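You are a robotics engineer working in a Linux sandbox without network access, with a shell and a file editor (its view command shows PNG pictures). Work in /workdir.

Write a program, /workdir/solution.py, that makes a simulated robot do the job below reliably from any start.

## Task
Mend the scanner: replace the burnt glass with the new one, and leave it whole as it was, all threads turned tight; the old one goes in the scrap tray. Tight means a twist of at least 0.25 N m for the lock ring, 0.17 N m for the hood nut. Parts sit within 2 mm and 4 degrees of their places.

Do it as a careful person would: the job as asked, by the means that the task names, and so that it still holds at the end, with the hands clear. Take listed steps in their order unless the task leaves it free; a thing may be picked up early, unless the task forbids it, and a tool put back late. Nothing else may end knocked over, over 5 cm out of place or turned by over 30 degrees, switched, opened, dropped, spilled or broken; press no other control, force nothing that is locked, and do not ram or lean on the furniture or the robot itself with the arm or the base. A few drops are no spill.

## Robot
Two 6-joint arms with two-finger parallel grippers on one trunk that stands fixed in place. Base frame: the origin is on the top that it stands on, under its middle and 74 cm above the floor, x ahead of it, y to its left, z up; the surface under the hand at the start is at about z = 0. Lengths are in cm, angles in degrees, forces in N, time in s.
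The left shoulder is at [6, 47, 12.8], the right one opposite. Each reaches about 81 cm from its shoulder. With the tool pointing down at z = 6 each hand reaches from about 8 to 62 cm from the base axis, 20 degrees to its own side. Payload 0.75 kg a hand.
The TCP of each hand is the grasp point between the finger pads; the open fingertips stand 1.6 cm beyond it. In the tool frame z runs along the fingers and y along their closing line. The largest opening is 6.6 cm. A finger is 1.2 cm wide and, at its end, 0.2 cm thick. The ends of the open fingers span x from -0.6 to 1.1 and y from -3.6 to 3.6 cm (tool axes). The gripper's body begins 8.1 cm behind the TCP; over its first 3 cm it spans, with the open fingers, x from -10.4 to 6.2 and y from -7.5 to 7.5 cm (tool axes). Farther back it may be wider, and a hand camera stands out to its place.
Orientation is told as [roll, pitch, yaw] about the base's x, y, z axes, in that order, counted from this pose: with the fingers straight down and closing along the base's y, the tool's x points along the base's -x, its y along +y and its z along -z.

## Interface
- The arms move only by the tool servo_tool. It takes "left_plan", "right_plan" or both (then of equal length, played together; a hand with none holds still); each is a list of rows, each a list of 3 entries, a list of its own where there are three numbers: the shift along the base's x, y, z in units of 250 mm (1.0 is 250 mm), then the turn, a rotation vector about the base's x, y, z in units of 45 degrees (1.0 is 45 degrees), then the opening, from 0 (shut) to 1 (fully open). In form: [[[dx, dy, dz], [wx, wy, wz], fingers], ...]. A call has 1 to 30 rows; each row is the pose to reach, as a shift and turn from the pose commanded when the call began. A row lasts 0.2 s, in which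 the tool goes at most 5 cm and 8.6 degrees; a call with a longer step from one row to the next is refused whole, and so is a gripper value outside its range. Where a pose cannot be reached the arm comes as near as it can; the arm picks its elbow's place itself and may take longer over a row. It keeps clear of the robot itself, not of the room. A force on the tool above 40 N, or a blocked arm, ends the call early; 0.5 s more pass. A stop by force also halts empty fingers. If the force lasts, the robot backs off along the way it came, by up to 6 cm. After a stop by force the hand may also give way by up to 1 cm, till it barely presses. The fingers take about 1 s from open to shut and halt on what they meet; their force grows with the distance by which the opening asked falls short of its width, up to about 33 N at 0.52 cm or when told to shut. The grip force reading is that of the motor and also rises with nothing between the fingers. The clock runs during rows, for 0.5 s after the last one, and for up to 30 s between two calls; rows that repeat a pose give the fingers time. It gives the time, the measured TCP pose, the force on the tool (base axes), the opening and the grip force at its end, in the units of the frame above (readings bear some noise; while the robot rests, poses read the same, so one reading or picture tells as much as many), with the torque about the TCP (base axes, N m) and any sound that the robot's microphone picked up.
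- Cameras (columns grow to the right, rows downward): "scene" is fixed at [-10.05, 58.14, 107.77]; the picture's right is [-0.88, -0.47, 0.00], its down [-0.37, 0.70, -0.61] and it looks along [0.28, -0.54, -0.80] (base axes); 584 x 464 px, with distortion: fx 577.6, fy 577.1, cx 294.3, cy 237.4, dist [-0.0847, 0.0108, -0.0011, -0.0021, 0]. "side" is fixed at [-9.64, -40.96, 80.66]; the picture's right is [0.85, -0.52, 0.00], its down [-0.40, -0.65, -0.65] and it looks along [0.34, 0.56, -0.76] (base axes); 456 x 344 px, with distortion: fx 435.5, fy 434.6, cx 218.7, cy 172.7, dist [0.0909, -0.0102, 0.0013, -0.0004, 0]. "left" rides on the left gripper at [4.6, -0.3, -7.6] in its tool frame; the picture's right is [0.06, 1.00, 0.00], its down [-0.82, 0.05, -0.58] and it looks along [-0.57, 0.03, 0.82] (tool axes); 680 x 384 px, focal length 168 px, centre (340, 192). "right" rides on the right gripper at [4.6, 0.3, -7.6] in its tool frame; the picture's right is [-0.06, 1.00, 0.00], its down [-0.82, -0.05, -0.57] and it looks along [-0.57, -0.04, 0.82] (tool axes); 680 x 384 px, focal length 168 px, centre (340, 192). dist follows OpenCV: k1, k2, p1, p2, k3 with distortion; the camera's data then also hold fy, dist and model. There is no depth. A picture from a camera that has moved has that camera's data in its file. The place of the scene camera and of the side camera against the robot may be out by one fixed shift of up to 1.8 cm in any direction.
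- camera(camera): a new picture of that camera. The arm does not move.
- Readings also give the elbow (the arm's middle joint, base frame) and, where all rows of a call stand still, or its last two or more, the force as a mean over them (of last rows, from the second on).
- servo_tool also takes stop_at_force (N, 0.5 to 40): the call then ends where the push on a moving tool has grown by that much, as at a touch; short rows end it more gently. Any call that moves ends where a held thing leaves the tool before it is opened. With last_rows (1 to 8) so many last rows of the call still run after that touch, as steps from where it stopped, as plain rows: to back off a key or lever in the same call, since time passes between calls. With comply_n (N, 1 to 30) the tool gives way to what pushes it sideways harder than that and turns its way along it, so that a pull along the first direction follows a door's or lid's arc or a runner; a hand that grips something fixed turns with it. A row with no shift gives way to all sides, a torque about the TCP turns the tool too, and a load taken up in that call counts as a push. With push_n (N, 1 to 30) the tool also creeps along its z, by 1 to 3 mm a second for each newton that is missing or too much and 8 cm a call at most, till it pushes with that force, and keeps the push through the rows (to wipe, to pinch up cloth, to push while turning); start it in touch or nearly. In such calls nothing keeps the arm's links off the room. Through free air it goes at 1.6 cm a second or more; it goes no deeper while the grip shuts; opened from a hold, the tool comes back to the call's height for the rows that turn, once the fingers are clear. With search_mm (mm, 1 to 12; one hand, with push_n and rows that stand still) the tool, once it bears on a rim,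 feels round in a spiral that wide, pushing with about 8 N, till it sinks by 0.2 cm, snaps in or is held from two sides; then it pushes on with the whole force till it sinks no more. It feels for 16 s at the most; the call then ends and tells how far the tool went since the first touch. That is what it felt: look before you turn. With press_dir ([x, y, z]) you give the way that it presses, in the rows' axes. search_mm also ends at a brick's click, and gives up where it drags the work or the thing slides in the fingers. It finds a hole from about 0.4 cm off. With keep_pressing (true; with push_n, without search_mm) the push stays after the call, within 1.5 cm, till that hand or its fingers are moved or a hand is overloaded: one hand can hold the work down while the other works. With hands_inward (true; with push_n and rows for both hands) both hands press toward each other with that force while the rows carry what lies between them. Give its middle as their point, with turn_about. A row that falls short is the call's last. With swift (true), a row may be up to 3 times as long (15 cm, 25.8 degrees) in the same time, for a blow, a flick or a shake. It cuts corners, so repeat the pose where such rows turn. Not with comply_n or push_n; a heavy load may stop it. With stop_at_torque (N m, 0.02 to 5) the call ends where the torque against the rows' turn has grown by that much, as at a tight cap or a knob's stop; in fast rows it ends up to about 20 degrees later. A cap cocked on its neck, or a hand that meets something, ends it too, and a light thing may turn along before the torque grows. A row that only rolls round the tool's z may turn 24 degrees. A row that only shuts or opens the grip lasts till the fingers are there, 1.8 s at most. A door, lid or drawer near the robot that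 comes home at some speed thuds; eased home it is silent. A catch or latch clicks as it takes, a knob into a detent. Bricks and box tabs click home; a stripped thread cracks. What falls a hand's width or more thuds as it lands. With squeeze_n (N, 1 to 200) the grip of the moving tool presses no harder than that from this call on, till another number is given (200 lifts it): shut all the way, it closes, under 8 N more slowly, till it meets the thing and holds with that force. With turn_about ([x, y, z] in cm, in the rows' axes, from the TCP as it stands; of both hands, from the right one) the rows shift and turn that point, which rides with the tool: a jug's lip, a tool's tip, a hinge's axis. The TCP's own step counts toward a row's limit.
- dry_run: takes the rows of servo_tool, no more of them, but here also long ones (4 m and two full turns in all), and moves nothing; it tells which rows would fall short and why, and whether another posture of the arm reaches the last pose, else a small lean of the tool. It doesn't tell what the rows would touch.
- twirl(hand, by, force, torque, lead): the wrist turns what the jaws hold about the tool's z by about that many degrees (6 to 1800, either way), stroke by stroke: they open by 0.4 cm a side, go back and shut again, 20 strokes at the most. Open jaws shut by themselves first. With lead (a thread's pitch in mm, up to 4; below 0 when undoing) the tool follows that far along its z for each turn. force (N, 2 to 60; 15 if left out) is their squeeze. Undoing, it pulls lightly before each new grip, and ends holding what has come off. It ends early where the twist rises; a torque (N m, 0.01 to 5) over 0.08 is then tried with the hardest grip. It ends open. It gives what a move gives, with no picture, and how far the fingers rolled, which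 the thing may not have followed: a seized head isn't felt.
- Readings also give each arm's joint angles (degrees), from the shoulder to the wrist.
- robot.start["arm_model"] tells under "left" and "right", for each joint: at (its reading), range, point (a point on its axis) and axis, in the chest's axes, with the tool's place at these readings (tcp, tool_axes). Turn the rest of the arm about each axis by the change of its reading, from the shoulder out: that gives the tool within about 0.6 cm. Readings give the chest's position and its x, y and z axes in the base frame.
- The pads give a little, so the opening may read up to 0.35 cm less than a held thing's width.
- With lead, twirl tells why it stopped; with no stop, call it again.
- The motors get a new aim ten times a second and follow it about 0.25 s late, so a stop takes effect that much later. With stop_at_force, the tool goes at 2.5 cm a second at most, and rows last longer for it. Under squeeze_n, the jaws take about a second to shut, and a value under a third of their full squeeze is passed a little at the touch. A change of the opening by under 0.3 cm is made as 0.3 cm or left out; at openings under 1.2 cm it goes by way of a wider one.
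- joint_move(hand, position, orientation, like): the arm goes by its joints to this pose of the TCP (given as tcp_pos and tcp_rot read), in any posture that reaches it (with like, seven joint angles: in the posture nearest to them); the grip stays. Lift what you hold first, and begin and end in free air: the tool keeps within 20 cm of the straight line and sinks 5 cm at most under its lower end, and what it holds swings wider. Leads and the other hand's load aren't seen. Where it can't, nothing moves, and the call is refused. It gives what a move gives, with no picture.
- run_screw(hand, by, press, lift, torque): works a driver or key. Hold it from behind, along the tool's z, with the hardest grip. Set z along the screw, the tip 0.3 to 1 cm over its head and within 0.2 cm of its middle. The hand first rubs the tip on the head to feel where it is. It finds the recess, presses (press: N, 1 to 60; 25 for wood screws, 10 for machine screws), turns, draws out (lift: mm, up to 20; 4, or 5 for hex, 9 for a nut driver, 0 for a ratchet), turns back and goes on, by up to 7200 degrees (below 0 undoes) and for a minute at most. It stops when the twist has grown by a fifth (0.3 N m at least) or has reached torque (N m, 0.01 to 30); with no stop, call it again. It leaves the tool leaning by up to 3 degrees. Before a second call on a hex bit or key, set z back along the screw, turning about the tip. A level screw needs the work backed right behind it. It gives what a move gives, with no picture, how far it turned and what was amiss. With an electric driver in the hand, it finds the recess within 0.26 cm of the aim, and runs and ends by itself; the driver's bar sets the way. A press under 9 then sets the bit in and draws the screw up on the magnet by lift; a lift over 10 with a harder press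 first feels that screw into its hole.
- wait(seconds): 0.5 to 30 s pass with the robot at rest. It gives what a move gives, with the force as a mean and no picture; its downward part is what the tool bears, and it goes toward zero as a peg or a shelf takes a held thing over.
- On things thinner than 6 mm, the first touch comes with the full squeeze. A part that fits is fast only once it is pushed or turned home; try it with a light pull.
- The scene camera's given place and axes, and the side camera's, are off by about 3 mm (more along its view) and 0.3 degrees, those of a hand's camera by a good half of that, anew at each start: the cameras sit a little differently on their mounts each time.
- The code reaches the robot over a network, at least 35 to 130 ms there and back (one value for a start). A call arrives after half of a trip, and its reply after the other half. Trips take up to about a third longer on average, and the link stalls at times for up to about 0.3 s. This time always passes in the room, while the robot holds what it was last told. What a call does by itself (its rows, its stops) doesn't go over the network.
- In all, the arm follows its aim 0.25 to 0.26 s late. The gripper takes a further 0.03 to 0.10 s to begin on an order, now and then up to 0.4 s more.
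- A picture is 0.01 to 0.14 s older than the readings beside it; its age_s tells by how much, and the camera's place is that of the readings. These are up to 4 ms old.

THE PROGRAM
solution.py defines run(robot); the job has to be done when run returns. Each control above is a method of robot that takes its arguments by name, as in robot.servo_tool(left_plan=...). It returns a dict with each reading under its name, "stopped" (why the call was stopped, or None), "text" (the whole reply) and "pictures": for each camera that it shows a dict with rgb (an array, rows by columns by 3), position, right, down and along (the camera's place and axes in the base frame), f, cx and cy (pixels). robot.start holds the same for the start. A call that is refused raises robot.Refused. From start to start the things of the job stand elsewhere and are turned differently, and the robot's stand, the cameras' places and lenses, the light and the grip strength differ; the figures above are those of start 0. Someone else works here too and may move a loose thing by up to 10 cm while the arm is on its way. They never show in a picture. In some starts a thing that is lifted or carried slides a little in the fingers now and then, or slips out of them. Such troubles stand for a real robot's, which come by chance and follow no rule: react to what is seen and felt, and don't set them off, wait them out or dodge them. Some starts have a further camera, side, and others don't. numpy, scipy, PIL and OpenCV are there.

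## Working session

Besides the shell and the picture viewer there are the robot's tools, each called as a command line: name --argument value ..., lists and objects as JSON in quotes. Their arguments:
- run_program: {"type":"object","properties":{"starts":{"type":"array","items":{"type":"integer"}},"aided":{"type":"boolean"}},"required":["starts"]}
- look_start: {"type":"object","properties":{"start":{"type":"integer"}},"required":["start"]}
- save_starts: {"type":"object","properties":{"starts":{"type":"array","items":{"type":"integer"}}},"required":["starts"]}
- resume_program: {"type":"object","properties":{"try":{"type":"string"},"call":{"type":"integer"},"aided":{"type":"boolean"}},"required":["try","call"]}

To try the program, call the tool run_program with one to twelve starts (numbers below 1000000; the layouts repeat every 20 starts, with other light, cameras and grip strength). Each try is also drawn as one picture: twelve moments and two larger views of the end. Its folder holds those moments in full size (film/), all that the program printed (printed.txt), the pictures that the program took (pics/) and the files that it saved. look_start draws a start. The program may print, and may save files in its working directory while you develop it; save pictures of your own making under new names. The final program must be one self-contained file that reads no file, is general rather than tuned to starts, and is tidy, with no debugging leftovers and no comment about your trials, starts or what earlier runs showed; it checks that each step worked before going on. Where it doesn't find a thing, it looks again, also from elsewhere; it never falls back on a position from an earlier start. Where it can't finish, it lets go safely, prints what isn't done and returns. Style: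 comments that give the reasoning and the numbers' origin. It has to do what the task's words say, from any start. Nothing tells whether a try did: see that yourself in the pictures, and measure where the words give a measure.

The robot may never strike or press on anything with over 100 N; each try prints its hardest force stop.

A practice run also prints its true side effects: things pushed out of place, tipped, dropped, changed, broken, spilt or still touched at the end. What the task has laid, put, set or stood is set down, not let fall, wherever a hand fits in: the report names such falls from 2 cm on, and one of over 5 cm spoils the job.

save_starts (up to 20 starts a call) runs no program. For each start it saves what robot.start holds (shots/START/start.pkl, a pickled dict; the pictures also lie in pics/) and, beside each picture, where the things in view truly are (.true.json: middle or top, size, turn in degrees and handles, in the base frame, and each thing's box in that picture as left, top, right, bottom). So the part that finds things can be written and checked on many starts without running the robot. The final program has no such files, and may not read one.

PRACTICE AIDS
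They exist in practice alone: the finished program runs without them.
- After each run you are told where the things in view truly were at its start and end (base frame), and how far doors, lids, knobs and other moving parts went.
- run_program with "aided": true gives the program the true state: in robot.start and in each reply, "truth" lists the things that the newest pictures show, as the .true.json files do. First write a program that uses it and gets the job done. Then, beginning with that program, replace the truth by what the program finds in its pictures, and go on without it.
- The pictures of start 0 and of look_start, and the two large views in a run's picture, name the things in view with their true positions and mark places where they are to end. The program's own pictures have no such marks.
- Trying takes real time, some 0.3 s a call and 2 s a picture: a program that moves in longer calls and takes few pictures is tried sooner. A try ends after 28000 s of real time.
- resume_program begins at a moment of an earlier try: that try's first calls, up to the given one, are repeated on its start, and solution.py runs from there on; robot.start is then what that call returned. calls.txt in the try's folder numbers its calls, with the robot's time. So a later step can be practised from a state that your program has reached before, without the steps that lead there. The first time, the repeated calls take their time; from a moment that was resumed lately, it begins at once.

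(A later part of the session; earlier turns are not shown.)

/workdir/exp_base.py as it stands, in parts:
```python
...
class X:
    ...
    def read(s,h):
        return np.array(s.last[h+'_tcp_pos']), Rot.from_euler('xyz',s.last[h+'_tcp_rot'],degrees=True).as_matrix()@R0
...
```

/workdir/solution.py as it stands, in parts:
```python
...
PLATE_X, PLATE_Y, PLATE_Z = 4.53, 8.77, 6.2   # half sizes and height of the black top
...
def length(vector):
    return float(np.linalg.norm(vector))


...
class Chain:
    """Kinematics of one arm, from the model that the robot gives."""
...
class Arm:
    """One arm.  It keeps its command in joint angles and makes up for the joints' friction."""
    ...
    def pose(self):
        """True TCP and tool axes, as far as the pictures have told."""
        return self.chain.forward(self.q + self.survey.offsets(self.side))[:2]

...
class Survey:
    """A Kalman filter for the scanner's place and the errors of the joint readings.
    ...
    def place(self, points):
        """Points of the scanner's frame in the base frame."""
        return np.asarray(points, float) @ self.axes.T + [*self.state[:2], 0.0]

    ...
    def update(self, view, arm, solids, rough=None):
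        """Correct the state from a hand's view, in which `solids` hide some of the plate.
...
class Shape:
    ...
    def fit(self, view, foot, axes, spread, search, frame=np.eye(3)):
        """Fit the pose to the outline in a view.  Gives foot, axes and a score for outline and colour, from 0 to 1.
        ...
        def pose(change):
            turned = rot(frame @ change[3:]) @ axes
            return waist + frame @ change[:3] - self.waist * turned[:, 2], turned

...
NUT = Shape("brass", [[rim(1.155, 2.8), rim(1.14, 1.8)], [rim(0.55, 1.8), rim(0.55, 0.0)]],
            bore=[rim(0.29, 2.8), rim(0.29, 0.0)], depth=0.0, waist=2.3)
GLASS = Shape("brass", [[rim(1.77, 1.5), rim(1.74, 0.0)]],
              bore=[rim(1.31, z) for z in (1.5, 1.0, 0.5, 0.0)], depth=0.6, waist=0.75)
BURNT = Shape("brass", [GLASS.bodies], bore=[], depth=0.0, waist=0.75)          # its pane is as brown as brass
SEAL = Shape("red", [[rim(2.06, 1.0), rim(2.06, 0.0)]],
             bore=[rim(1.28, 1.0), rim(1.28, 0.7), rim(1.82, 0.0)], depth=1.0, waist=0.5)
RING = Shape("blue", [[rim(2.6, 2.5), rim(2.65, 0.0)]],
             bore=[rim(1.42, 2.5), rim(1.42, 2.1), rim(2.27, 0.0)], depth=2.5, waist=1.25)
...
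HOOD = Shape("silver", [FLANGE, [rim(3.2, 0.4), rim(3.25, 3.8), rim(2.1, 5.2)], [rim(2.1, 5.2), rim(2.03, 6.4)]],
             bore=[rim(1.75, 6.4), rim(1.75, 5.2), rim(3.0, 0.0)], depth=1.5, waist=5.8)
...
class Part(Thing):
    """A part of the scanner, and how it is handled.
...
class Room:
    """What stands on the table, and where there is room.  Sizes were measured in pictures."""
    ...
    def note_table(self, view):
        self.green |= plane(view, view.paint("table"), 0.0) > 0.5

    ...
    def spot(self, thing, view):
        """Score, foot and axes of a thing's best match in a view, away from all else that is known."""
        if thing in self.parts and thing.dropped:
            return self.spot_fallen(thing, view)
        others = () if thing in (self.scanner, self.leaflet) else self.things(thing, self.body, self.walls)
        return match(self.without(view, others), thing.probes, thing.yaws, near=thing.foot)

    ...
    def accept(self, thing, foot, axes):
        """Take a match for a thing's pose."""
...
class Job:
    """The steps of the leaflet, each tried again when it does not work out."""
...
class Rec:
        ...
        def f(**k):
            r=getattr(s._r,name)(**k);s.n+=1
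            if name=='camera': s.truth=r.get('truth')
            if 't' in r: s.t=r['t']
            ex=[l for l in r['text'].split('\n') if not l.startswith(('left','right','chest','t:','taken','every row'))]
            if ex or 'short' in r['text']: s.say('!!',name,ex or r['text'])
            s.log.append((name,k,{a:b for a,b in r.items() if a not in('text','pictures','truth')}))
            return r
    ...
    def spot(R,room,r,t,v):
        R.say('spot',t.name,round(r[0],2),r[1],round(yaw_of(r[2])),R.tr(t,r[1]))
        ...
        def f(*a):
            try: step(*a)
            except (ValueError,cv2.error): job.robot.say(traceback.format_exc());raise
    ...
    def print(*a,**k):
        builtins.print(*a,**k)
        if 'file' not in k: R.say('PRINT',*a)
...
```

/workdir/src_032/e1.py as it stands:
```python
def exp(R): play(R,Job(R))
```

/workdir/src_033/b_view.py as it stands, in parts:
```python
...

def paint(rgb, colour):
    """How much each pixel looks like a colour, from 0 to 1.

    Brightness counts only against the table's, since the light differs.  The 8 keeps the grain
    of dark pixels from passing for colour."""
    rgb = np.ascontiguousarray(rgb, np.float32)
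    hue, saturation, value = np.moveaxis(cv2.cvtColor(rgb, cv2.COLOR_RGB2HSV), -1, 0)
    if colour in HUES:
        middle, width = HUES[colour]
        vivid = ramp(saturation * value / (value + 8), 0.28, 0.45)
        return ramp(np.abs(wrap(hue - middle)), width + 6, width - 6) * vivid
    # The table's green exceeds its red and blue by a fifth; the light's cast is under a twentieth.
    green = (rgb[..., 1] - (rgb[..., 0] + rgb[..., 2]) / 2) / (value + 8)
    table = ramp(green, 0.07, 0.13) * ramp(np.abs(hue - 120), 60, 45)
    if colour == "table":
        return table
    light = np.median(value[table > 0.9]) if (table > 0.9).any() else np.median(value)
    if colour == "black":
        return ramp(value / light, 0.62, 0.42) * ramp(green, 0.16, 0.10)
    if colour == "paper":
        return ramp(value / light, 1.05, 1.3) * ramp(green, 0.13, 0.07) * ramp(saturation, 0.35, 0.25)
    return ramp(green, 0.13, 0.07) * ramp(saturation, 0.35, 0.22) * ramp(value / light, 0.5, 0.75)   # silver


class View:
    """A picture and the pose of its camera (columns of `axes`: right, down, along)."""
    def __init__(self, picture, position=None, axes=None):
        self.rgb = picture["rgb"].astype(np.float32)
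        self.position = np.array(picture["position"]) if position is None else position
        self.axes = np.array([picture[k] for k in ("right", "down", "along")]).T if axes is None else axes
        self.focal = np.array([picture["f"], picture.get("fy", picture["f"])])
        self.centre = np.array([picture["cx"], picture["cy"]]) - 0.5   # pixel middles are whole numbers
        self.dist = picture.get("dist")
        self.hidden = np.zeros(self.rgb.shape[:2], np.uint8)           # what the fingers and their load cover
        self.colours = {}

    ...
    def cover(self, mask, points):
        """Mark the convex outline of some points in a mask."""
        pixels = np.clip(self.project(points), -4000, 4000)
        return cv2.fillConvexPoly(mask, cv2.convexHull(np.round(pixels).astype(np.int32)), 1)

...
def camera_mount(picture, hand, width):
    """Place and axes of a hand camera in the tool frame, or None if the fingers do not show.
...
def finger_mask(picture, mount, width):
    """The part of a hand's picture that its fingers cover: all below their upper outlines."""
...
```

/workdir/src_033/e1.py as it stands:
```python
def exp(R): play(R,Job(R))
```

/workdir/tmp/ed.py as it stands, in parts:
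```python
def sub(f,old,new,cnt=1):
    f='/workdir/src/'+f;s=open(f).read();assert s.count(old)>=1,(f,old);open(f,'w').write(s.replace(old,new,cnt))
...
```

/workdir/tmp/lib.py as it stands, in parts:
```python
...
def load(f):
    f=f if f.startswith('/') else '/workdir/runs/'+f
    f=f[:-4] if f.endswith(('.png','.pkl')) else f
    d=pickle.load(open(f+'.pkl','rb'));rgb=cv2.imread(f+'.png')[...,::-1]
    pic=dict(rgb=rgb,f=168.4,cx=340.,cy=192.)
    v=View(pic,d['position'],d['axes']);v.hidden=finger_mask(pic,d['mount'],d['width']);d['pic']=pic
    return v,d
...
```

```bash
cd /workdir/tmp; python3 - <<'E'
from ed import *
sub('b_view.py','''

def paint(rgb, colour):''','''TABLE_RGB = np.float32([75, 90, 72])          # the table as a camera with no colour cast shows it


def greenness(rgb):
    """By what share green exceeds red and blue.  The 8 keeps the grain of dark pixels from passing for colour."""
    return (rgb[..., 1] - (rgb[..., 0] + rgb[..., 2]) / 2) / (rgb.max(-1) + 8)


def balanced(rgb):
    """A picture freed of its camera's cast and brightness.  Its greenest seventh is table in any view."""
    rgb = rgb.astype(np.float32)
    patches = cv2.resize(rgb, None, fx=1 / 8, fy=1 / 8, interpolation=cv2.INTER_AREA).reshape(-1, 3)
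    table = np.median(patches[np.argsort(greenness(patches))[-len(patches) // 7:]], 0)
    return rgb * (TABLE_RGB / np.maximum(table, 20))


def paint(rgb, colour):''')
sub('b_view.py','''    Brightness counts only against the table's, since the light differs.  The 8 keeps the grain
    of dark pixels from passing for colour."""
    rgb = np.ascontiguousarray(rgb, np.float32)
''','''    Brightness counts only against the table's, since the light differs."""
''')
sub('b_view.py','''    # The table's green exceeds its red and blue by a fifth; the light's cast is under a twentieth.
    green = (rgb[..., 1] - (rgb[..., 0] + rgb[..., 2]) / 2) / (value + 8)
''','''    green = greenness(rgb)                    # a sixth for the table, under a twentieth for grey things
''')
sub('b_view.py','''self.rgb = picture["rgb"].astype(np.float32)''','''self.rgb = balanced(picture["rgb"])''')
E
cd ..; ./build.sh e1.py; cd tmp; cat > wb.py <<'E'
from lib import *
import solution as S,types,os
B=S.balanced
def chroma(rgb):
    b=B(rgb);return b*(rgb[...,1].mean()/b[...,1].mean()).astype(np.float32)
modes=dict(raw=lambda r:r.astype(np.float32),chroma=chroma,full=B)
SH={'hood nut':NUT,'hood':HOOD,'lock ring':RING,'seal ring':SEAL,'burnt glass':BURNT,'new glass':GLASS}
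def test(f,gain):
    d=pickle.load(open(f,'rb'));rgb=cv2.imread(f[:-4]+'.png')[...,::-1];rgb=np.clip(rgb*np.array(gain),0,255).round().astype(np.uint8);out=[]
    a=Arm.__new__(Arm);a.side=d['hand'];a.q=d['q'];a.mount=d['mount'];a.chain=Chain.__new__(Chain);a.chain.__dict__.update(d['chain'])
    for m,fn in modes.items():
        S.balanced=fn;sv=a.survey=Survey();sv.state=d['state'].copy();sv.cov=d['cov'].copy()
        pic=dict(rgb=rgb,f=168.4,cx=340.,cy=192.);v=View(pic,d['position'],d['axes']);v.hidden=finger_mask(pic,d['mount'],d['width'])
        tcp,axes=a.pose();found=dd=e=np.nan
        if d['held']:
            n,tip,hold=d['held'];foot=tcp+axes@tip+.08*axes[:,0]
            ft,t,found=SH[n].fit(v,foot,axes@hold,[.12,.05,.2,.5,1.5,3],15,axes);dd=length(ft-foot)
            for body in SH[n].bodies: v.cover(v.hidden,(body@hold.T+tip)@axes.T+tcp)
        if (np.abs((tcp-sv.place([0,0,0]))@sv.axes)[:2]<[PLATE_X,PLATE_Y]).all(): e=sv.update(v,a,[])
        out.append([found,dd,e])
    return out
for run in sys.argv[1:]:
    fs=sorted(glob.glob(f'/workdir/runs/{run}/p0*.pkl'))[::3]
    for gain in([1,1,1],[.55,.55,.55],[1.17,1,.85],[.82,1,1.2]):
        R=np.array([test(f,gain) for f in fs])
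        print(run,gain,*[f'{m}: fit {np.nanmean(R[:,i,0]):.2f}/{np.nanmin(R[:,i,0]):.2f} d {np.nanmean(R[:,i,1]):.3f} edges {np.nanmean(R[:,i,2]):.2f} |' for i,m in enumerate(modes)],flush=True)
E
export OMP_NUM_THREADS=1 OPENBLAS_NUM_THREADS=1; time python3 wb.py 041_start93 041_start98 042_start111 042_start125 041_start96 041_start101
```

```text
041_start93 [1, 1, 1] raw: fit 0.86/0.62 d 0.016 edges 2.92 | chroma: fit 0.87/0.62 d 0.020 edges 2.92 | full: fit 0.87/0.62 d 0.019 edges 2.92 |
041_start93 [0.55, 0.55, 0.55] raw: fit 0.84/0.54 d 0.017 edges 2.85 | chroma: fit 0.86/0.61 d 0.017 edges 2.85 | full: fit 0.87/0.61 d 0.019 edges 2.92 |
041_start93 [1.17, 1, 0.85] raw: fit 0.77/0.35 d 0.036 edges 2.92 | chroma: fit 0.87/0.62 d 0.019 edges 2.92 | full: fit 0.87/0.62 d 0.019 edges 2.92 |
041_start93 [0.82, 1, 1.2] raw: fit 0.64/0.19 d 0.021 edges 2.92 | chroma: fit 0.87/0.62 d 0.020 edges 2.92 | full: fit 0.87/0.62 d 0.019 edges 2.92 |
041_start98 [1, 1, 1] raw: fit 0.89/0.81 d 0.016 edges 3.36 | chroma: fit 0.88/0.81 d 0.015 edges 3.29 | full: fit 0.89/0.82 d 0.015 edges 3.29 |
041_start98 [0.55, 0.55, 0.55] raw: fit 0.87/0.75 d 0.015 edges 3.21 | chroma: fit 0.87/0.74 d 0.016 edges 3.21 | full: fit 0.89/0.83 d 0.015 edges 3.29 |
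041_start98 [1.17, 1, 0.85] raw: fit 0.84/0.76 d 0.015 edges 3.29 | chroma: fit 0.88/0.82 d 0.014 edges 3.36 | full: fit 0.89/0.82 d 0.015 edges 3.36 |
041_start98 [0.82, 1, 1.2] raw: fit 0.76/0.28 d 0.028 edges 3.36 | chroma: fit 0.88/0.81 d 0.015 edges 3.29 | full: fit 0.89/0.83 d 0.015 edges 3.29 |
042_start111 [1, 1, 1] raw: fit 0.87/0.78 d 0.019 edges 3.33 | chroma: fit 0.87/0.80 d 0.019 edges 3.33 | full: fit 0.87/0.80 d 0.020 edges 3.33 |
042_start111 [0.55, 0.55, 0.55] raw: fit 0.86/0.79 d 0.019 edges 3.17 | chroma: fit 0.86/0.80 d 0.019 edges 3.17 | full: fit 0.87/0.80 d 0.019 edges 3.33 |
042_start111 [1.17, 1, 0.85] raw: fit 0.83/0.72 d 0.023 edges 3.33 | chroma: fit 0.87/0.80 d 0.019 edges 3.33 | full: fit 0.87/0.80 d 0.019 edges 3.33 |
042_start111 [0.82, 1, 1.2] raw: fit 0.70/0.30 d 0.035 edges 3.33 | chroma: fit 0.87/0.79 d 0.020 edges 3.33 | full: fit 0.87/0.79 d 0.020 edges 3.33 |
042_start125 [1, 1, 1] raw: fit 0.86/0.79 d 0.024 edges 2.91 | chroma: fit 0.86/0.78 d 0.024 edges 2.91 | full: fit 0.86/0.79 d 0.025 edges 2.91 |
042_start125 [0.55, 0.55, 0.55] raw: fit 0.84/0.76 d 0.021 edges 2.82 | chroma: fit 0.84/0.76 d 0.020 edges 2.82 | full: fit 0.86/0.79 d 0.025 edges 2.91 |
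042_start125 [1.17, 1, 0.85] raw: fit 0.70/0.14 d 0.025 edges 2.91 | chroma: fit 0.86/0.78 d 0.025 edges 2.91 | full: fit 0.86/0.79 d 0.026 edges 2.91 |
042_start125 [0.82, 1, 1.2] raw: fit 0.79/0.60 d 0.023 edges 2.91 | chroma: fit 0.86/0.78 d 0.020 edges 2.91 | full: fit 0.86/0.78 d 0.023 edges 2.91 |
041_start96 [1, 1, 1] raw: fit 0.85/0.73 d 0.017 edges 3.23 | chroma: fit 0.85/0.74 d 0.016 edges 3.23 | full: fit 0.85/0.75 d 0.016 edges 3.23 |
041_start96 [0.55, 0.55, 0.55] raw: fit 0.82/0.68 d 0.017 edges 3.08 | chroma: fit 0.82/0.68 d 0.017 edges 3.00 | full: fit 0.85/0.77 d 0.017 edges 3.23 |
041_start96 [1.17, 1, 0.85] raw: fit 0.82/0.72 d 0.016 edges 3.31 | chroma: fit 0.84/0.76 d 0.016 edges 3.23 | full: fit 0.85/0.76 d 0.016 edges 3.23 |
041_start96 [0.82, 1, 1.2] raw: fit 0.70/0.22 d 0.015 edges 3.23 | chroma: fit 0.84/0.74 d 0.016 edges 3.23 | full: fit 0.84/0.74 d 0.017 edges 3.23 |
041_start101 [1, 1, 1] raw: fit 0.88/0.80 d 0.017 edges 3.42 | chroma: fit 0.89/0.80 d 0.018 edges 3.42 | full: fit 0.89/0.81 d 0.018 edges 3.42 |
041_start101 [0.55, 0.55, 0.55] raw: fit 0.88/0.78 d 0.017 edges 3.33 | chroma: fit 0.88/0.78 d 0.018 edges 3.33 | full: fit 0.89/0.80 d 0.018 edges 3.42 |
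041_start101 [1.17, 1, 0.85] raw: fit 0.71/0.30 d 0.016 edges 3.42 | chroma: fit 0.89/0.80 d 0.017 edges 3.42 | full: fit 0.89/0.80 d 0.018 edges 3.42 |
041_start101 [0.82, 1, 1.2] raw: fit 0.81/0.64 d 0.018 edges 3.42 | chroma: fit 0.89/0.80 d 0.018 edges 3.42 | full: fit 0.89/0.80 d 0.019 edges 3.42 |
real	0m56.981s
user	0m55.142s
sys	0m1.851s
```

```bash
cd /workdir/tmp; cat > wb2.py <<'E'
from lib import *
import solution as S,json,re,types
T=pickle.load(open('T.pkl','rb'));B=S.balanced
seen=set();res={}
for d in sorted(glob.glob('/workdir/runs/0[234]*_start*/pics'))[::-1]:
    k=int(re.findall(r'(\d+)/pics',d)[0]);fs=sorted(f for f in glob.glob(d+'/0[01]*_scene.png') if '000_' not in f)
    if k in seen or not fs: continue
    seen.add(k);j=json.load(open(fs[0][:-4]+'.json'));j['rgb']=cv2.imread(fs[0])[...,::-1]
    st=pickle.load(open(f'../shots/{k%20}/start.pkl','rb'));t=T[k%20];out=[]
    for m,fn in(('raw',lambda r:r.astype(np.float32)),('bal',B)):
        S.balanced=fn;J=S.Job.__new__(S.Job);sv=Survey();room=Room(types.SimpleNamespace(start=st),sv);v=View(j);room.note_table(v)
        new=Part("new glass", GLASS, (0, 0, 7.3), [7.8], grip=2.3, opening=5.2, squeeze=15, mounted=False);room.parts=[new];o=[]
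        for th,n in((room.scanner,'air hood'),(room.leaflet,None),(room.tray,'scrap tray'),(new,'new glass')):
            s,f,A=room.spot(th,v);e=length(f[:2]-t[n]['centre'][:2]) if n in t else 0
            if s>th.sure: room.accept(th,f,A)
            o+=[s,e]
        out.append(o+[room.green.mean()])
    res[k]=out
    a,b=np.array(out)
    if (np.abs(a-b)[0:8:2]>.1).any() or (b[1:8:2]>2.5).any() or abs(a[8]-b[8])>.05: print(k,a,b,flush=True)
R=np.array(list(res.values()));print(len(R));print(R.mean(0));print(R.min(0));print(R.max(0))
E
export OMP_NUM_THREADS=1 OPENBLAS_NUM_THREADS=1; time python3 wb2.py
```

```text
111 [0.88 1.25 1.09 0.   0.97 1.43 0.8  1.3  0.48] [0.89 1.   1.1  0.   0.98 1.68 0.98 1.35 0.48]
110 [0.92 2.12 1.07 0.   0.99 2.98 1.   1.66 0.43] [0.92 2.12 1.08 0.   0.98 2.98 1.   1.66 0.43]
92 [0.93 1.68 0.76 0.   1.   2.76 1.   1.27 0.49] [0.93 1.68 0.87 0.   1.   2.76 1.   1.27 0.49]
112 [ 0.98  0.75  0.85  0.    0.98  1.13  0.03 37.54  0.48] [ 0.98  0.75  0.85  0.    0.98  1.13  0.03 72.57  0.48]
90 [0.9  1.03 1.13 0.   1.   0.6  0.81 1.14 0.51] [0.9  1.03 1.13 0.   1.   0.6  0.92 1.14 0.51]
78 [0.94 0.71 1.06 0.   1.   0.92 0.99 0.51 0.65] [0.94 0.71 1.13 0.   1.   0.92 0.89 0.51 0.66]
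77 [0.8  0.56 1.06 0.   0.95 0.65 0.54 0.57 0.65] [0.9  0.56 1.14 0.   1.   0.6  0.99 0.67 0.65]
79
[[0.93 1.03 1.09 0.   0.99 1.02 0.96 1.56 0.57]
 [0.93 1.02 1.1  0.   0.99 1.02 0.97 2.01 0.57]]
[[0.8  0.25 0.76 0.   0.94 0.   0.03 0.21 0.42]
 [0.88 0.35 0.79 0.   0.94 0.   0.03 0.21 0.42]]
[[ 0.98  2.12  1.17  0.    1.    2.98  1.   37.54  0.72]
 [ 0.98  2.12  1.17  0.    1.    2.98  1.   72.57  0.73]]
real	1m50.993s
user	1m46.542s
sys	0m5.374s
```

```bash
cd /workdir/tmp; cat > grain.py <<'E'
from lib import *
rows=pickle.load(open('cast.pkl','rb'));out=[]
for k,cam,m,f in rows:
    if cam not in('left','right'): continue
    im=cv2.imread(f)[...,::-1];b=balanced(im);g=b.mean(2);tab=cv2.erode(np.uint8(paint(b,'table')>.5),np.ones((9,9)))>0
    noise=1.48*np.median(np.abs((g-cv2.GaussianBlur(g,(0,0),2))[tab]))
    G=lambda s:np.hypot(*np.gradient(cv2.GaussianBlur(g,(0,0),s) if s else g))
    a,c=G(0),G(2);top=c>np.percentile(c,99);sharp=np.percentile(a[top],90)/np.percentile(c[top],90)
    out.append((k,cam,noise,sharp,f))
for i,n in((2,'noise'),(3,'sharp')):
    o=sorted(out,key=lambda r:r[i]);print(n,np.percentile([r[i] for r in o],[0,5,25,50,75,95,100]),[(r[0],r[1],round(float(r[i]),2)) for r in o[:4]+o[-4:]])
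E
python3 grain.py; python3 - <<'E'
s=open('wb.py').read()
s=s.replace("modes=dict(raw=lambda r:r.astype(np.float32),chroma=chroma,full=B)","modes=dict(full=B)")
s=s.replace("rgb=np.clip(rgb*np.array(gain),0,255).round().astype(np.uint8)","rgb=np.float32(rgb);rgb=cv2.GaussianBlur(rgb,(0,0),gain[0]) if gain[0] else rgb;rgb=np.clip(rgb+np.random.randn(*rgb.shape)*gain[1],0,255).round().astype(np.uint8)")
s=s.replace("([1,1,1],[.55,.55,.55],[1.17,1,.85],[.82,1,1.2])","([0,0],[.8,0],[1.3,0],[0,3],[0,6],[1,4])")
s=s.replace("        tcp,axes=a.pose();","        mt=camera_mount(pic,a.side,d['width']) if not d['held'] and d['width']>5 else 0;MT.append(np.nan if mt==0 else 9 if mt is None else length(mt[0]-d['mount'][0]))\n        tcp,axes=a.pose();")
s=s.replace("        R=np.array([test","        MT=[];R=np.array([test").replace("print(run,gain,","print(run,gain,'mount',np.nanmedian(MT).round(3),np.nanmax(MT).round(2),")
open('wb3.py','w').write(s)
E
export OMP_NUM_THREADS=1 OPENBLAS_NUM_THREADS=1; time python3 wb3.py 041_start93 041_start98 042_start111 042_start125
```

```text
noise [0.6  0.68 0.86 1.17 1.74 2.24 3.13] [(47, 'right', 0.6), (6, 'right', 0.62), (96, 'right', 0.64), (43, 'right', 0.65), (62, 'right', 2.69), (123, 'left', 2.71), (91, 'left', 2.76), (112, 'left', 3.13)]
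sharp [1.85 2.18 2.53 2.8  3.16 3.67 4.43] [(77, 'right', 1.85), (99, 'left', 1.91), (43, 'right', 2.03), (81, 'left', 2.05), (95, 'left', 3.94), (127, 'left', 4.0), (65, 'left', 4.07), (34, 'left', 4.43)]
041_start93 [0, 0] mount 0.036 9.0 full: fit 0.87/0.62 d 0.019 edges 2.92 |
041_start93 [0.8, 0] mount 0.034 9.0 full: fit 0.85/0.60 d 0.025 edges 2.85 |
041_start93 [1.3, 0] mount 0.031 9.0 full: fit 0.84/0.62 d 0.033 edges 2.85 |
041_start93 [0, 3] mount 0.037 9.0 full: fit 0.87/0.68 d 0.019 edges 2.92 |
041_start93 [0, 6] mount 0.039 9.0 full: fit 0.83/0.66 d 0.021 edges 2.92 |
041_start93 [1, 4] mount 0.033 9.0 full: fit 0.85/0.70 d 0.032 edges 2.77 |
041_start98 [0, 0] mount 0.008 9.0 full: fit 0.89/0.82 d 0.015 edges 3.29 |
041_start98 [0.8, 0] mount 0.009 9.0 full: fit 0.88/0.80 d 0.017 edges 3.21 |
041_start98 [1.3, 0] mount 0.013 9.0 full: fit 0.86/0.80 d 0.023 edges 2.71 |
041_start98 [0, 3] mount 0.008 9.0 full: fit 0.87/0.80 d 0.016 edges 3.36 |
041_start98 [0, 6] mount 0.01 9.0 full: fit 0.81/0.74 d 0.020 edges 3.29 |
041_start98 [1, 4] mount 0.015 9.0 full: fit 0.84/0.73 d 0.021 edges 3.21 |
042_start111 [0, 0] mount 0.008 9.0 full: fit 0.87/0.80 d 0.020 edges 3.33 |
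042_start111 [0.8, 0] mount 0.008 9.0 full: fit 0.86/0.77 d 0.022 edges 3.25 |
042_start111 [1.3, 0] mount 0.01 9.0 full: fit 0.84/0.73 d 0.027 edges 3.00 |
042_start111 [0, 3] mount 0.008 9.0 full: fit 0.87/0.81 d 0.023 edges 3.33 |
042_start111 [0, 6] mount 0.01 9.0 full: fit 0.82/0.72 d 0.024 edges 3.33 |
042_start111 [1, 4] mount 0.01 9.0 full: fit 0.85/0.79 d 0.021 edges 3.08 |
042_start125 [0, 0] mount 0.038 9.0 full: fit 0.86/0.79 d 0.025 edges 2.91 |
042_start125 [0.8, 0] mount 0.032 9.0 full: fit 0.86/0.76 d 0.022 edges 3.00 |
042_start125 [1.3, 0] mount 0.024 9.0 full: fit 0.85/0.76 d 0.024 edges 2.64 |
042_start125 [0, 3] mount 0.038 9.0 full: fit 0.86/0.79 d 0.023 edges 2.91 |
042_start125 [0, 6] mount 0.04 9.0 full: fit 0.82/0.75 d 0.027 edges 2.91 |
042_start125 [1, 4] mount 0.024 9.0 full: fit 0.84/0.80 d 0.026 edges 2.82 |
real	0m35.742s
user	0m33.378s
sys	0m2.127s
```

```bash
cd /workdir && ls && cat build.sh final.sh && wc -l src/* && ls runs | tail -20
```

```text
ba0.py
build.sh
ctx.sh
e1.py
exp_base.py
final.sh
fing.py
kin.py
lg.sh
mont.py
pics
runs
shots
solution.py
src
src_018
src_025
src_032
src_033
start0
t1.py
t2.py
t3.py
t4.py
t5.py
tmp
v0.py
cd /workdir; cat src/[a-z]_*.py src/dev.py src/$1 > solution.py; python3 -c "import solution"
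cd /workdir; cat src/[a-z]_*.py > solution.py; python3 -c "import solution"; wc solution.py
   161 src/a_geom.py
   197 src/b_view.py
   255 src/c_arm.py
   110 src/d_survey.py
   136 src/dev.py
     1 src/e0.py
     1 src/e1.py
    13 src/e10.py
     4 src/e11.py
    59 src/e2.py
    35 src/e3.py
    66 src/e4.py
    86 src/e5.py
    14 src/e6.py
    35 src/e7.py
    38 src/e8.py
     8 src/e9.py
   202 src/e_parts.py
   247 src/f_room.py
   687 src/g_hand.py
   245 src/h_job.py
    68 src/xx.txt
  2668 total
041_start92
041_start93
041_start94
041_start95
041_start96
041_start97
041_start98
041_start99
042_start104
042_start105
042_start106
042_start107
042_start108
042_start109
042_start110
042_start111
042_start124
042_start125
042_start126
042_start127
```

```bash
cd /workdir && cat src/a_geom.py src/b_view.py
```

```text
"""Mend the scanner: change its burnt glass and screw it together again.

The steps are those of the leaflet, first backwards and then forwards.  The hood nuts, the hood,
the lock ring and the seal come off and are set down on the table, the burnt glass goes in the
tray, the new one goes in, and the rest goes back on.

The arms' readings are off by millimetres and degrees, while the fits have a millimetre of play.
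So all fine work goes by the hand cameras: the scanner's top tells where a hand truly is (Survey),
and a part's outline tells where it stands or how it sits in the fingers (Shape).  Each step checks
its result by sight or by feel and raises Trouble if that is wrong.  The hands then get empty and
clear, a part that has gone astray is looked for, and the step is begun again (Job).

Lengths are in cm, angles in degrees, forces in N and torques in N m.
"""

from contextlib import suppress
from copy import copy
from itertools import product

import cv2
import numpy as np
from scipy.spatial import ConvexHull
from scipy.spatial.transform import Rotation

# ---------------------------------------------------------------------------------------- Geometry

# The scanner, in its own frame: origin on the table under the lens, y along the
# line of the two studs.  Sizes were measured in hand-camera pictures.
PLATE_X, PLATE_Y, PLATE_Z = 4.53, 8.77, 6.2   # half sizes and height of the black top
PLATE_THICK = 1.0
STUD_Y = 7.0

# The gripper, in the tool frame (from the robot's data sheet).
FULL_OPEN = 6.6
TIP = 1.6                                     # the fingertips stand this far beyond the TCP
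DOWN = np.diag([-1.0, 1.0, -1.0])             # tool axes at roll = pitch = yaw = 0

UP = np.array([0.0, 0.0, 1.0])


class Trouble(Exception):
    """A step did not work out."""


def rot(vector):
    """The matrix of a rotation vector."""
    return cv2.Rodrigues(np.radians(np.asarray(vector, float)))[0]


def rotvec(matrix):
    return Rotation.from_matrix(matrix).as_rotvec(degrees=True)


def spin(yaw):
    return rot([0.0, 0.0, yaw])


def facing(yaw, lean=0.0):
    """Axes of a tool that points down, leaning about its closing line (above 0: camera up)."""
    return spin(yaw) @ DOWN @ rot([0.0, lean, 0.0])


def lean_for(axis):
    """The lean at which an axis, given in the tool frame, points up."""
    return np.degrees(np.arctan2(axis[0], -axis[2]))


def aligning(axis, goal):
    """The least turn that takes one direction to another."""
    normal = np.cross(axis, goal)
    return rot(normal / (length(normal) + 1e-9) * np.degrees(np.arctan2(length(normal), axis @ goal)))


def wrap(angle, period=360.0):
    return (angle + period / 2) % period - period / 2


def tilt_of(axes):
    """The angle between a part's axis and the vertical."""
    return np.degrees(np.arccos(np.clip(axes[2, 2], -1, 1)))


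def heading_of(vector):
    return np.degrees(np.arctan2(vector[1], vector[0]))


def yaw_of(axes):
    """Heading of a part or a tool whose y axis is about level."""
    return np.degrees(np.arctan2(-axes[0, 1], axes[1, 1]))


def length(vector):
    return float(np.linalg.norm(vector))


def circle(centre, radius, count=24):
    angle = np.arange(count) * 2 * np.pi / count
    return np.asarray(centre, float) + radius * np.c_[np.cos(angle), np.sin(angle), 0 * angle]


def box(x, y, z):
    """The corners of a level rectangle, from its half sizes and its height."""
    return np.array([[-x, -y, z], [x, -y, z], [x, y, z], [-x, y, z]], float)


def ramp(value, low, high):
    """0 at `low` and 1 at `high`, with an even slope between them."""
    return np.clip((value - low) / (high - low), 0, 1)


class Chain:
    """Kinematics of one arm, from the model that the robot gives."""

    REAL = [0, 1, 3, 4, 5, 6]                 # the third of the seven readings is no joint

    def __init__(self, model, chest, chest_axes):
        to_base = np.array(chest_axes).T
        self.at = np.array(model["at"])[self.REAL]
        self.limits = np.array(model["range"])[self.REAL]
        self.points = np.array(model["point"])[self.REAL] @ to_base.T + chest
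        axes = np.array(model["axis"])[self.REAL] @ to_base.T
        self.axes = axes / np.linalg.norm(axes, axis=1)[:, None]
        self.tcp = to_base @ model["tcp"] + chest
        self.tool = Rotation.from_matrix(to_base @ np.array(model["tool_axes"]).T).as_matrix()
        self.shoulder = self.points[1]

    def forward(self, q):
        """TCP, tool axes and the Jacobian (cm and degrees per degree) at joint angles q."""
        turn, shift, axes, points = np.eye(3), np.zeros(3), [], []
        for axis, point, angle in zip(self.axes, self.points, q - self.at):
            axes.append(turn @ axis)
            points.append(turn @ point + shift)
            step = rot(axis * angle)
            shift = shift + turn @ (point - step @ point)
            turn = turn @ step
        tcp, axes = turn @ self.tcp + shift, np.array(axes)
        jacobian = np.vstack([np.radians(np.cross(axes, tcp - np.array(points))).T, axes.T])
        return tcp, turn @ self.tool, jacobian

    def permits(self, q, margin):
        """Whether joint angles exist, and keep a margin to their limits."""
        return q is not None and bool(((self.limits[:, 0] + margin < q) & (q < self.limits[:, 1] - margin)).all())

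    def elbow(self, q):
        point = self.points[2]
        for k in (1, 0):
            point = self.points[k] + rot(self.axes[k] * (q[k] - self.at[k])) @ (point - self.points[k])
        return point

    def inverse(self, tcp, axes, q):
        """Joint angles near q for a pose, or None where the arm is too short."""
        q = np.array(q, float)
        for _ in range(40):
            now, now_axes, jacobian = self.forward(q)
            error = np.r_[tcp - now, rotvec(axes @ now_axes.T)]
            if np.abs(error).max() < 1e-3:
                return q
            step = np.linalg.lstsq(jacobian, error, rcond=None)[0]
            q += step * min(1.0, 25.0 / np.abs(step).max())
            q[2] = max(q[2], 3.0)             # never through the stretched elbow
        return None


# ---------------------------------------------------------------------------------------- Pictures

# Middle and half width of each colour's hue.  Brass mirrors the green table, so its range is wide.
HUES = {"brass": (52.0, 27.0), "red": (5.0, 20.0), "blue": (214.0, 20.0)}
TABLE_RGB = np.float32([75, 90, 72])          # the table as a camera with no colour cast shows it


def greenness(rgb):
    """By what share green exceeds red and blue.  The 8 keeps the grain of dark pixels from passing for colour."""
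    return (rgb[..., 1] - (rgb[..., 0] + rgb[..., 2]) / 2) / (rgb.max(-1) + 8)


def balanced(rgb):
    """A picture freed of its camera's cast and brightness.  Its greenest seventh is table in any view."""
    rgb = rgb.astype(np.float32)
    patches = cv2.resize(rgb, None, fx=1 / 8, fy=1 / 8, interpolation=cv2.INTER_AREA).reshape(-1, 3)
    table = np.median(patches[np.argsort(greenness(patches))[-len(patches) // 7:]], 0)
    return rgb * (TABLE_RGB / np.maximum(table, 20))


def paint(rgb, colour):
    """How much each pixel looks like a colour, from 0 to 1.

    Brightness counts only against the table's, since the light differs."""
    hue, saturation, value = np.moveaxis(cv2.cvtColor(rgb, cv2.COLOR_RGB2HSV), -1, 0)
    if colour in HUES:
        middle, width = HUES[colour]
        vivid = ramp(saturation * value / (value + 8), 0.28, 0.45)
        return ramp(np.abs(wrap(hue - middle)), width + 6, width - 6) * vivid
    green = greenness(rgb)                    # a sixth for the table, under a twentieth for grey things
    table = ramp(green, 0.07, 0.13) * ramp(np.abs(hue - 120), 60, 45)
    if colour == "table":
        return table
    light = np.median(value[table > 0.9]) if (table > 0.9).any() else np.median(value)
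    if colour == "black":
        return ramp(value / light, 0.62, 0.42) * ramp(green, 0.16, 0.10)
    if colour == "paper":
        return ramp(value / light, 1.05, 1.3) * ramp(green, 0.13, 0.07) * ramp(saturation, 0.35, 0.25)
    return ramp(green, 0.13, 0.07) * ramp(saturation, 0.35, 0.22) * ramp(value / light, 0.5, 0.75)   # silver


class View:
    """A picture and the pose of its camera (columns of `axes`: right, down, along)."""

    def __init__(self, picture, position=None, axes=None):
        self.rgb = balanced(picture["rgb"])
        self.position = np.array(picture["position"]) if position is None else position
        self.axes = np.array([picture[k] for k in ("right", "down", "along")]).T if axes is None else axes
        self.focal = np.array([picture["f"], picture.get("fy", picture["f"])])
        self.centre = np.array([picture["cx"], picture["cy"]]) - 0.5   # pixel middles are whole numbers
        self.dist = picture.get("dist")
        self.hidden = np.zeros(self.rgb.shape[:2], np.uint8)           # what the fingers and their load cover
        self.colours = {}

    def project(self, points):
        """The pixels at which points show, through the lens's distortion if it has any."""
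        local = (points - self.position) @ self.axes
        xy = local[..., :2] / np.maximum(local[..., 2:], 1e-3)
        if self.dist is not None:
            k1, k2, p1, p2, k3 = self.dist
            x, y = np.moveaxis(np.clip(xy, -1.2, 1.2), -1, 0)          # the lens model holds in the picture only
            r2 = x * x + y * y
            gain = 1 + r2 * (k1 + r2 * (k2 + r2 * k3))
            xy = np.stack([x * gain + 2 * p1 * x * y + p2 * (r2 + 2 * x * x),
                           y * gain + p1 * (r2 + 2 * y * y) + 2 * p2 * x * y], -1)
        return xy * self.focal + self.centre

    def outward(self, points, tangents):
        """Pixels of points on an outline, and the unit normals to the left of their tangents."""
        pixels = self.project(points)
        along = self.project(points + 0.01 * tangents) - pixels
        along /= np.linalg.norm(along, axis=-1, keepdims=True)
        return pixels, np.stack([along[..., 1], -along[..., 0]], -1)

    def cover(self, mask, points):
        """Mark the convex outline of some points in a mask."""
        pixels = np.clip(self.project(points), -4000, 4000)
        return cv2.fillConvexPoly(mask, cv2.convexHull(np.round(pixels).astype(np.int32)), 1)

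    def paint(self, colour):
        if colour not in self.colours:
            self.colours[colour] = paint(self.rgb, colour)
        return self.colours[colour]


def sample(image, pixels, outside=None):
    """Image values at fractional pixels; the last axis of the result is the channel."""
    flat = pixels.reshape(-1, pixels.shape[-2], 2).astype(np.float32)
    border = cv2.BORDER_REPLICATE if outside is None else cv2.BORDER_CONSTANT
    values = cv2.remap(image, flat, None, cv2.INTER_LINEAR, borderMode=border, borderValue=(outside or 0,) * 4)
    return values.reshape(*pixels.shape[:-1], -1)


STEP = 0.25                                   # profiles across an edge are read every quarter pixel


def profiles(image, pixels, normals, reach):
    """Offsets within reach, and the image one pixel inside and outside of each."""
    offsets = np.arange(-reach - 1, reach + 1 + STEP / 2, STEP)
    values = sample(image, pixels[:, None] + normals[:, None] * offsets[:, None])
    span = int(1 / STEP)
    return offsets[span:-span], values[:, :-2 * span], values[:, 2 * span:]


def dark_edge(view, pixels, normals, reach):
    """Offsets, the colour step at each, and how well it fits the border of something black."""
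    offsets, inner, outer = profiles(view.rgb, pixels, normals, reach)
    step = np.linalg.norm(outer - inner, axis=2) * (outer.max(2) > inner.max(2))
    return offsets, step, np.minimum(step / (inner.max(2) + 25), 0.8)


def peaks(offsets, step, guess):
    """Middle and height of the step that lies within a pixel of each guess."""
    near = np.abs(offsets - guess[:, None]) <= 1.0
    top = (step * near).argmax(1)
    height = step[np.arange(len(step)), top]
    weight = np.clip(step - 0.6 * height[:, None], 0, None) * (np.abs(offsets - offsets[top][:, None]) <= 1.5)
    return (weight * offsets).sum(1) / (weight.sum(1) + 1e-9), height


def straight_edge(view, pixels, normals, reach):
    """How far the two ends of a straight dark edge lie from the predicted pixels, and its weight; or None."""
    offsets, step, fit = dark_edge(view, pixels, normals, reach + 2)
    place = np.linalg.norm(pixels - pixels[0], axis=1)
    mix = np.c_[1 - place / place[-1], place / place[-1]]
    # Try all lines in reach, so that glints and clutter at single points count for little.
    ends = np.arange(-reach, reach + 0.01, 0.5)
    lines = np.stack(np.meshgrid(ends, ends), -1).reshape(-1, 2)
    lines = lines[np.abs(lines[:, 0] - lines[:, 1]) <= 1 + 0.15 * place[-1]]
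    index = np.round((lines @ mix.T - offsets[0]) / STEP).astype(int)
    score = fit[np.arange(len(fit)), index].mean(1) * (1 - 0.15 * (lines ** 2).mean(1) / reach ** 2)
    line = lines[score.argmax()]
    # Refine the best one by the points that are sharp (a step of 20 grey levels) and within a third of a pixel.
    found, height = peaks(offsets, step, mix @ line)
    for _ in range(4):
        weight = np.minimum(height / 20, 1) ** 2 / (1 + ((found - mix @ line) / 0.35) ** 2)
        line = np.linalg.solve(mix.T @ (mix * weight[:, None]) + 1e-3 * np.eye(2),
                               mix.T @ (found * weight) + 1e-3 * line)
    if weight.mean() < 0.35 or score.max() < 0.12:
        return None
    return line, weight.sum()


# Outline of a finger in the tool frame, with y counted from its pad: the two corners of the tip,
# then a point farther back on the camera's side and on the far side.  Measured in the hand's own pictures.
FINGER = np.array([[0.883, 0.026, 1.642], [-0.119, 0.006, 1.590], [1.569, 1.871, -2.0], [-2.125, 0.560, -4.0]])


def finger_outline(side, width):
    return (FINGER + [0, width / 2, 0]) * [1, side, 1]


def camera_mount(picture, hand, width):
    """Place and axes of a hand camera in the tool frame, or None if the fingers do not show.

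    The camera sits up to 3 mm off its place on the data sheet, so that is fitted to the
    outline of the fingers.  Its turn is off by 0.2 degrees only, and is left as given."""
    s = 1 if hand == "left" else -1
    axes = Rotation.from_matrix(np.array([[s * 0.0597, 0.9982, 0.0002], [-0.8166, s * 0.0488, -0.5751],
                                          [-0.5741, s * 0.0343, 0.8181]]).T).as_matrix()
    drawn = np.array([4.647, -s * 0.283, -7.594])
    view = View(picture, drawn.copy(), axes)
    edges = []
    for side in (-1, 1):
        near, far, back, far_back = finger_outline(side, width)
        for a, b, first, last in ((near, far, 0.2, 0.8), (back, near, 0.4, 0.93), (far, far_back, 0.05, 0.8)):
            edges.append((a + np.linspace(first, last, 14)[:, None] * (b - a), side * (a - b)))
    for reach in (8, 4, 2):
        # Least squares: the data sheet is good to 0.15 cm, the end of an edge to 0.3 pixels.
        rows, wanted = list(np.eye(3) / 0.15), list((drawn - view.position) / 0.15)
        for points, tangent in edges:
            pixels, normals = view.outward(points, tangent)
            edge = straight_edge(view, pixels, normals, reach)
            for end, offset in zip((0, -1), edge[0] if edge else ()):
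                moved = view.project(points[end] - 1e-3 * np.eye(3)) - pixels[end]
                rows.append(moved @ normals[end] / 1e-3 / 0.3)
                wanted.append(offset / 0.3)
        rows, wanted, weight = np.array(rows), np.array(wanted), np.ones(len(rows))
        for _ in range(5):
            shift = np.linalg.lstsq(rows * weight[:, None], wanted * weight, rcond=None)[0]
            weight[3:] = 1 / np.sqrt(1 + (rows @ shift - wanted)[3:] ** 2)
        view.position = view.position + shift
    return (view.position, axes) if weight[3:].sum() > 6 else None     # half of the twelve ends agree


def finger_mask(picture, mount, width):
    """The part of a hand's picture that its fingers cover: all below their upper outlines."""
    view = View(picture, *mount)
    for side in (-1, 1):
        near, far, back, far_back = view.project(finger_outline(side, width))
        knuckle = near + 2.2 * (back - near)
        outline = [far + 4 * (far_back - far), far, near, knuckle, knuckle + [side * 60, -8],
                   knuckle + [side * 600, 20], knuckle + [side * 600, 900]]
        cv2.fillPoly(view.hidden, [np.round(outline).astype(np.int32)], 1)
    return view.hidden
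```

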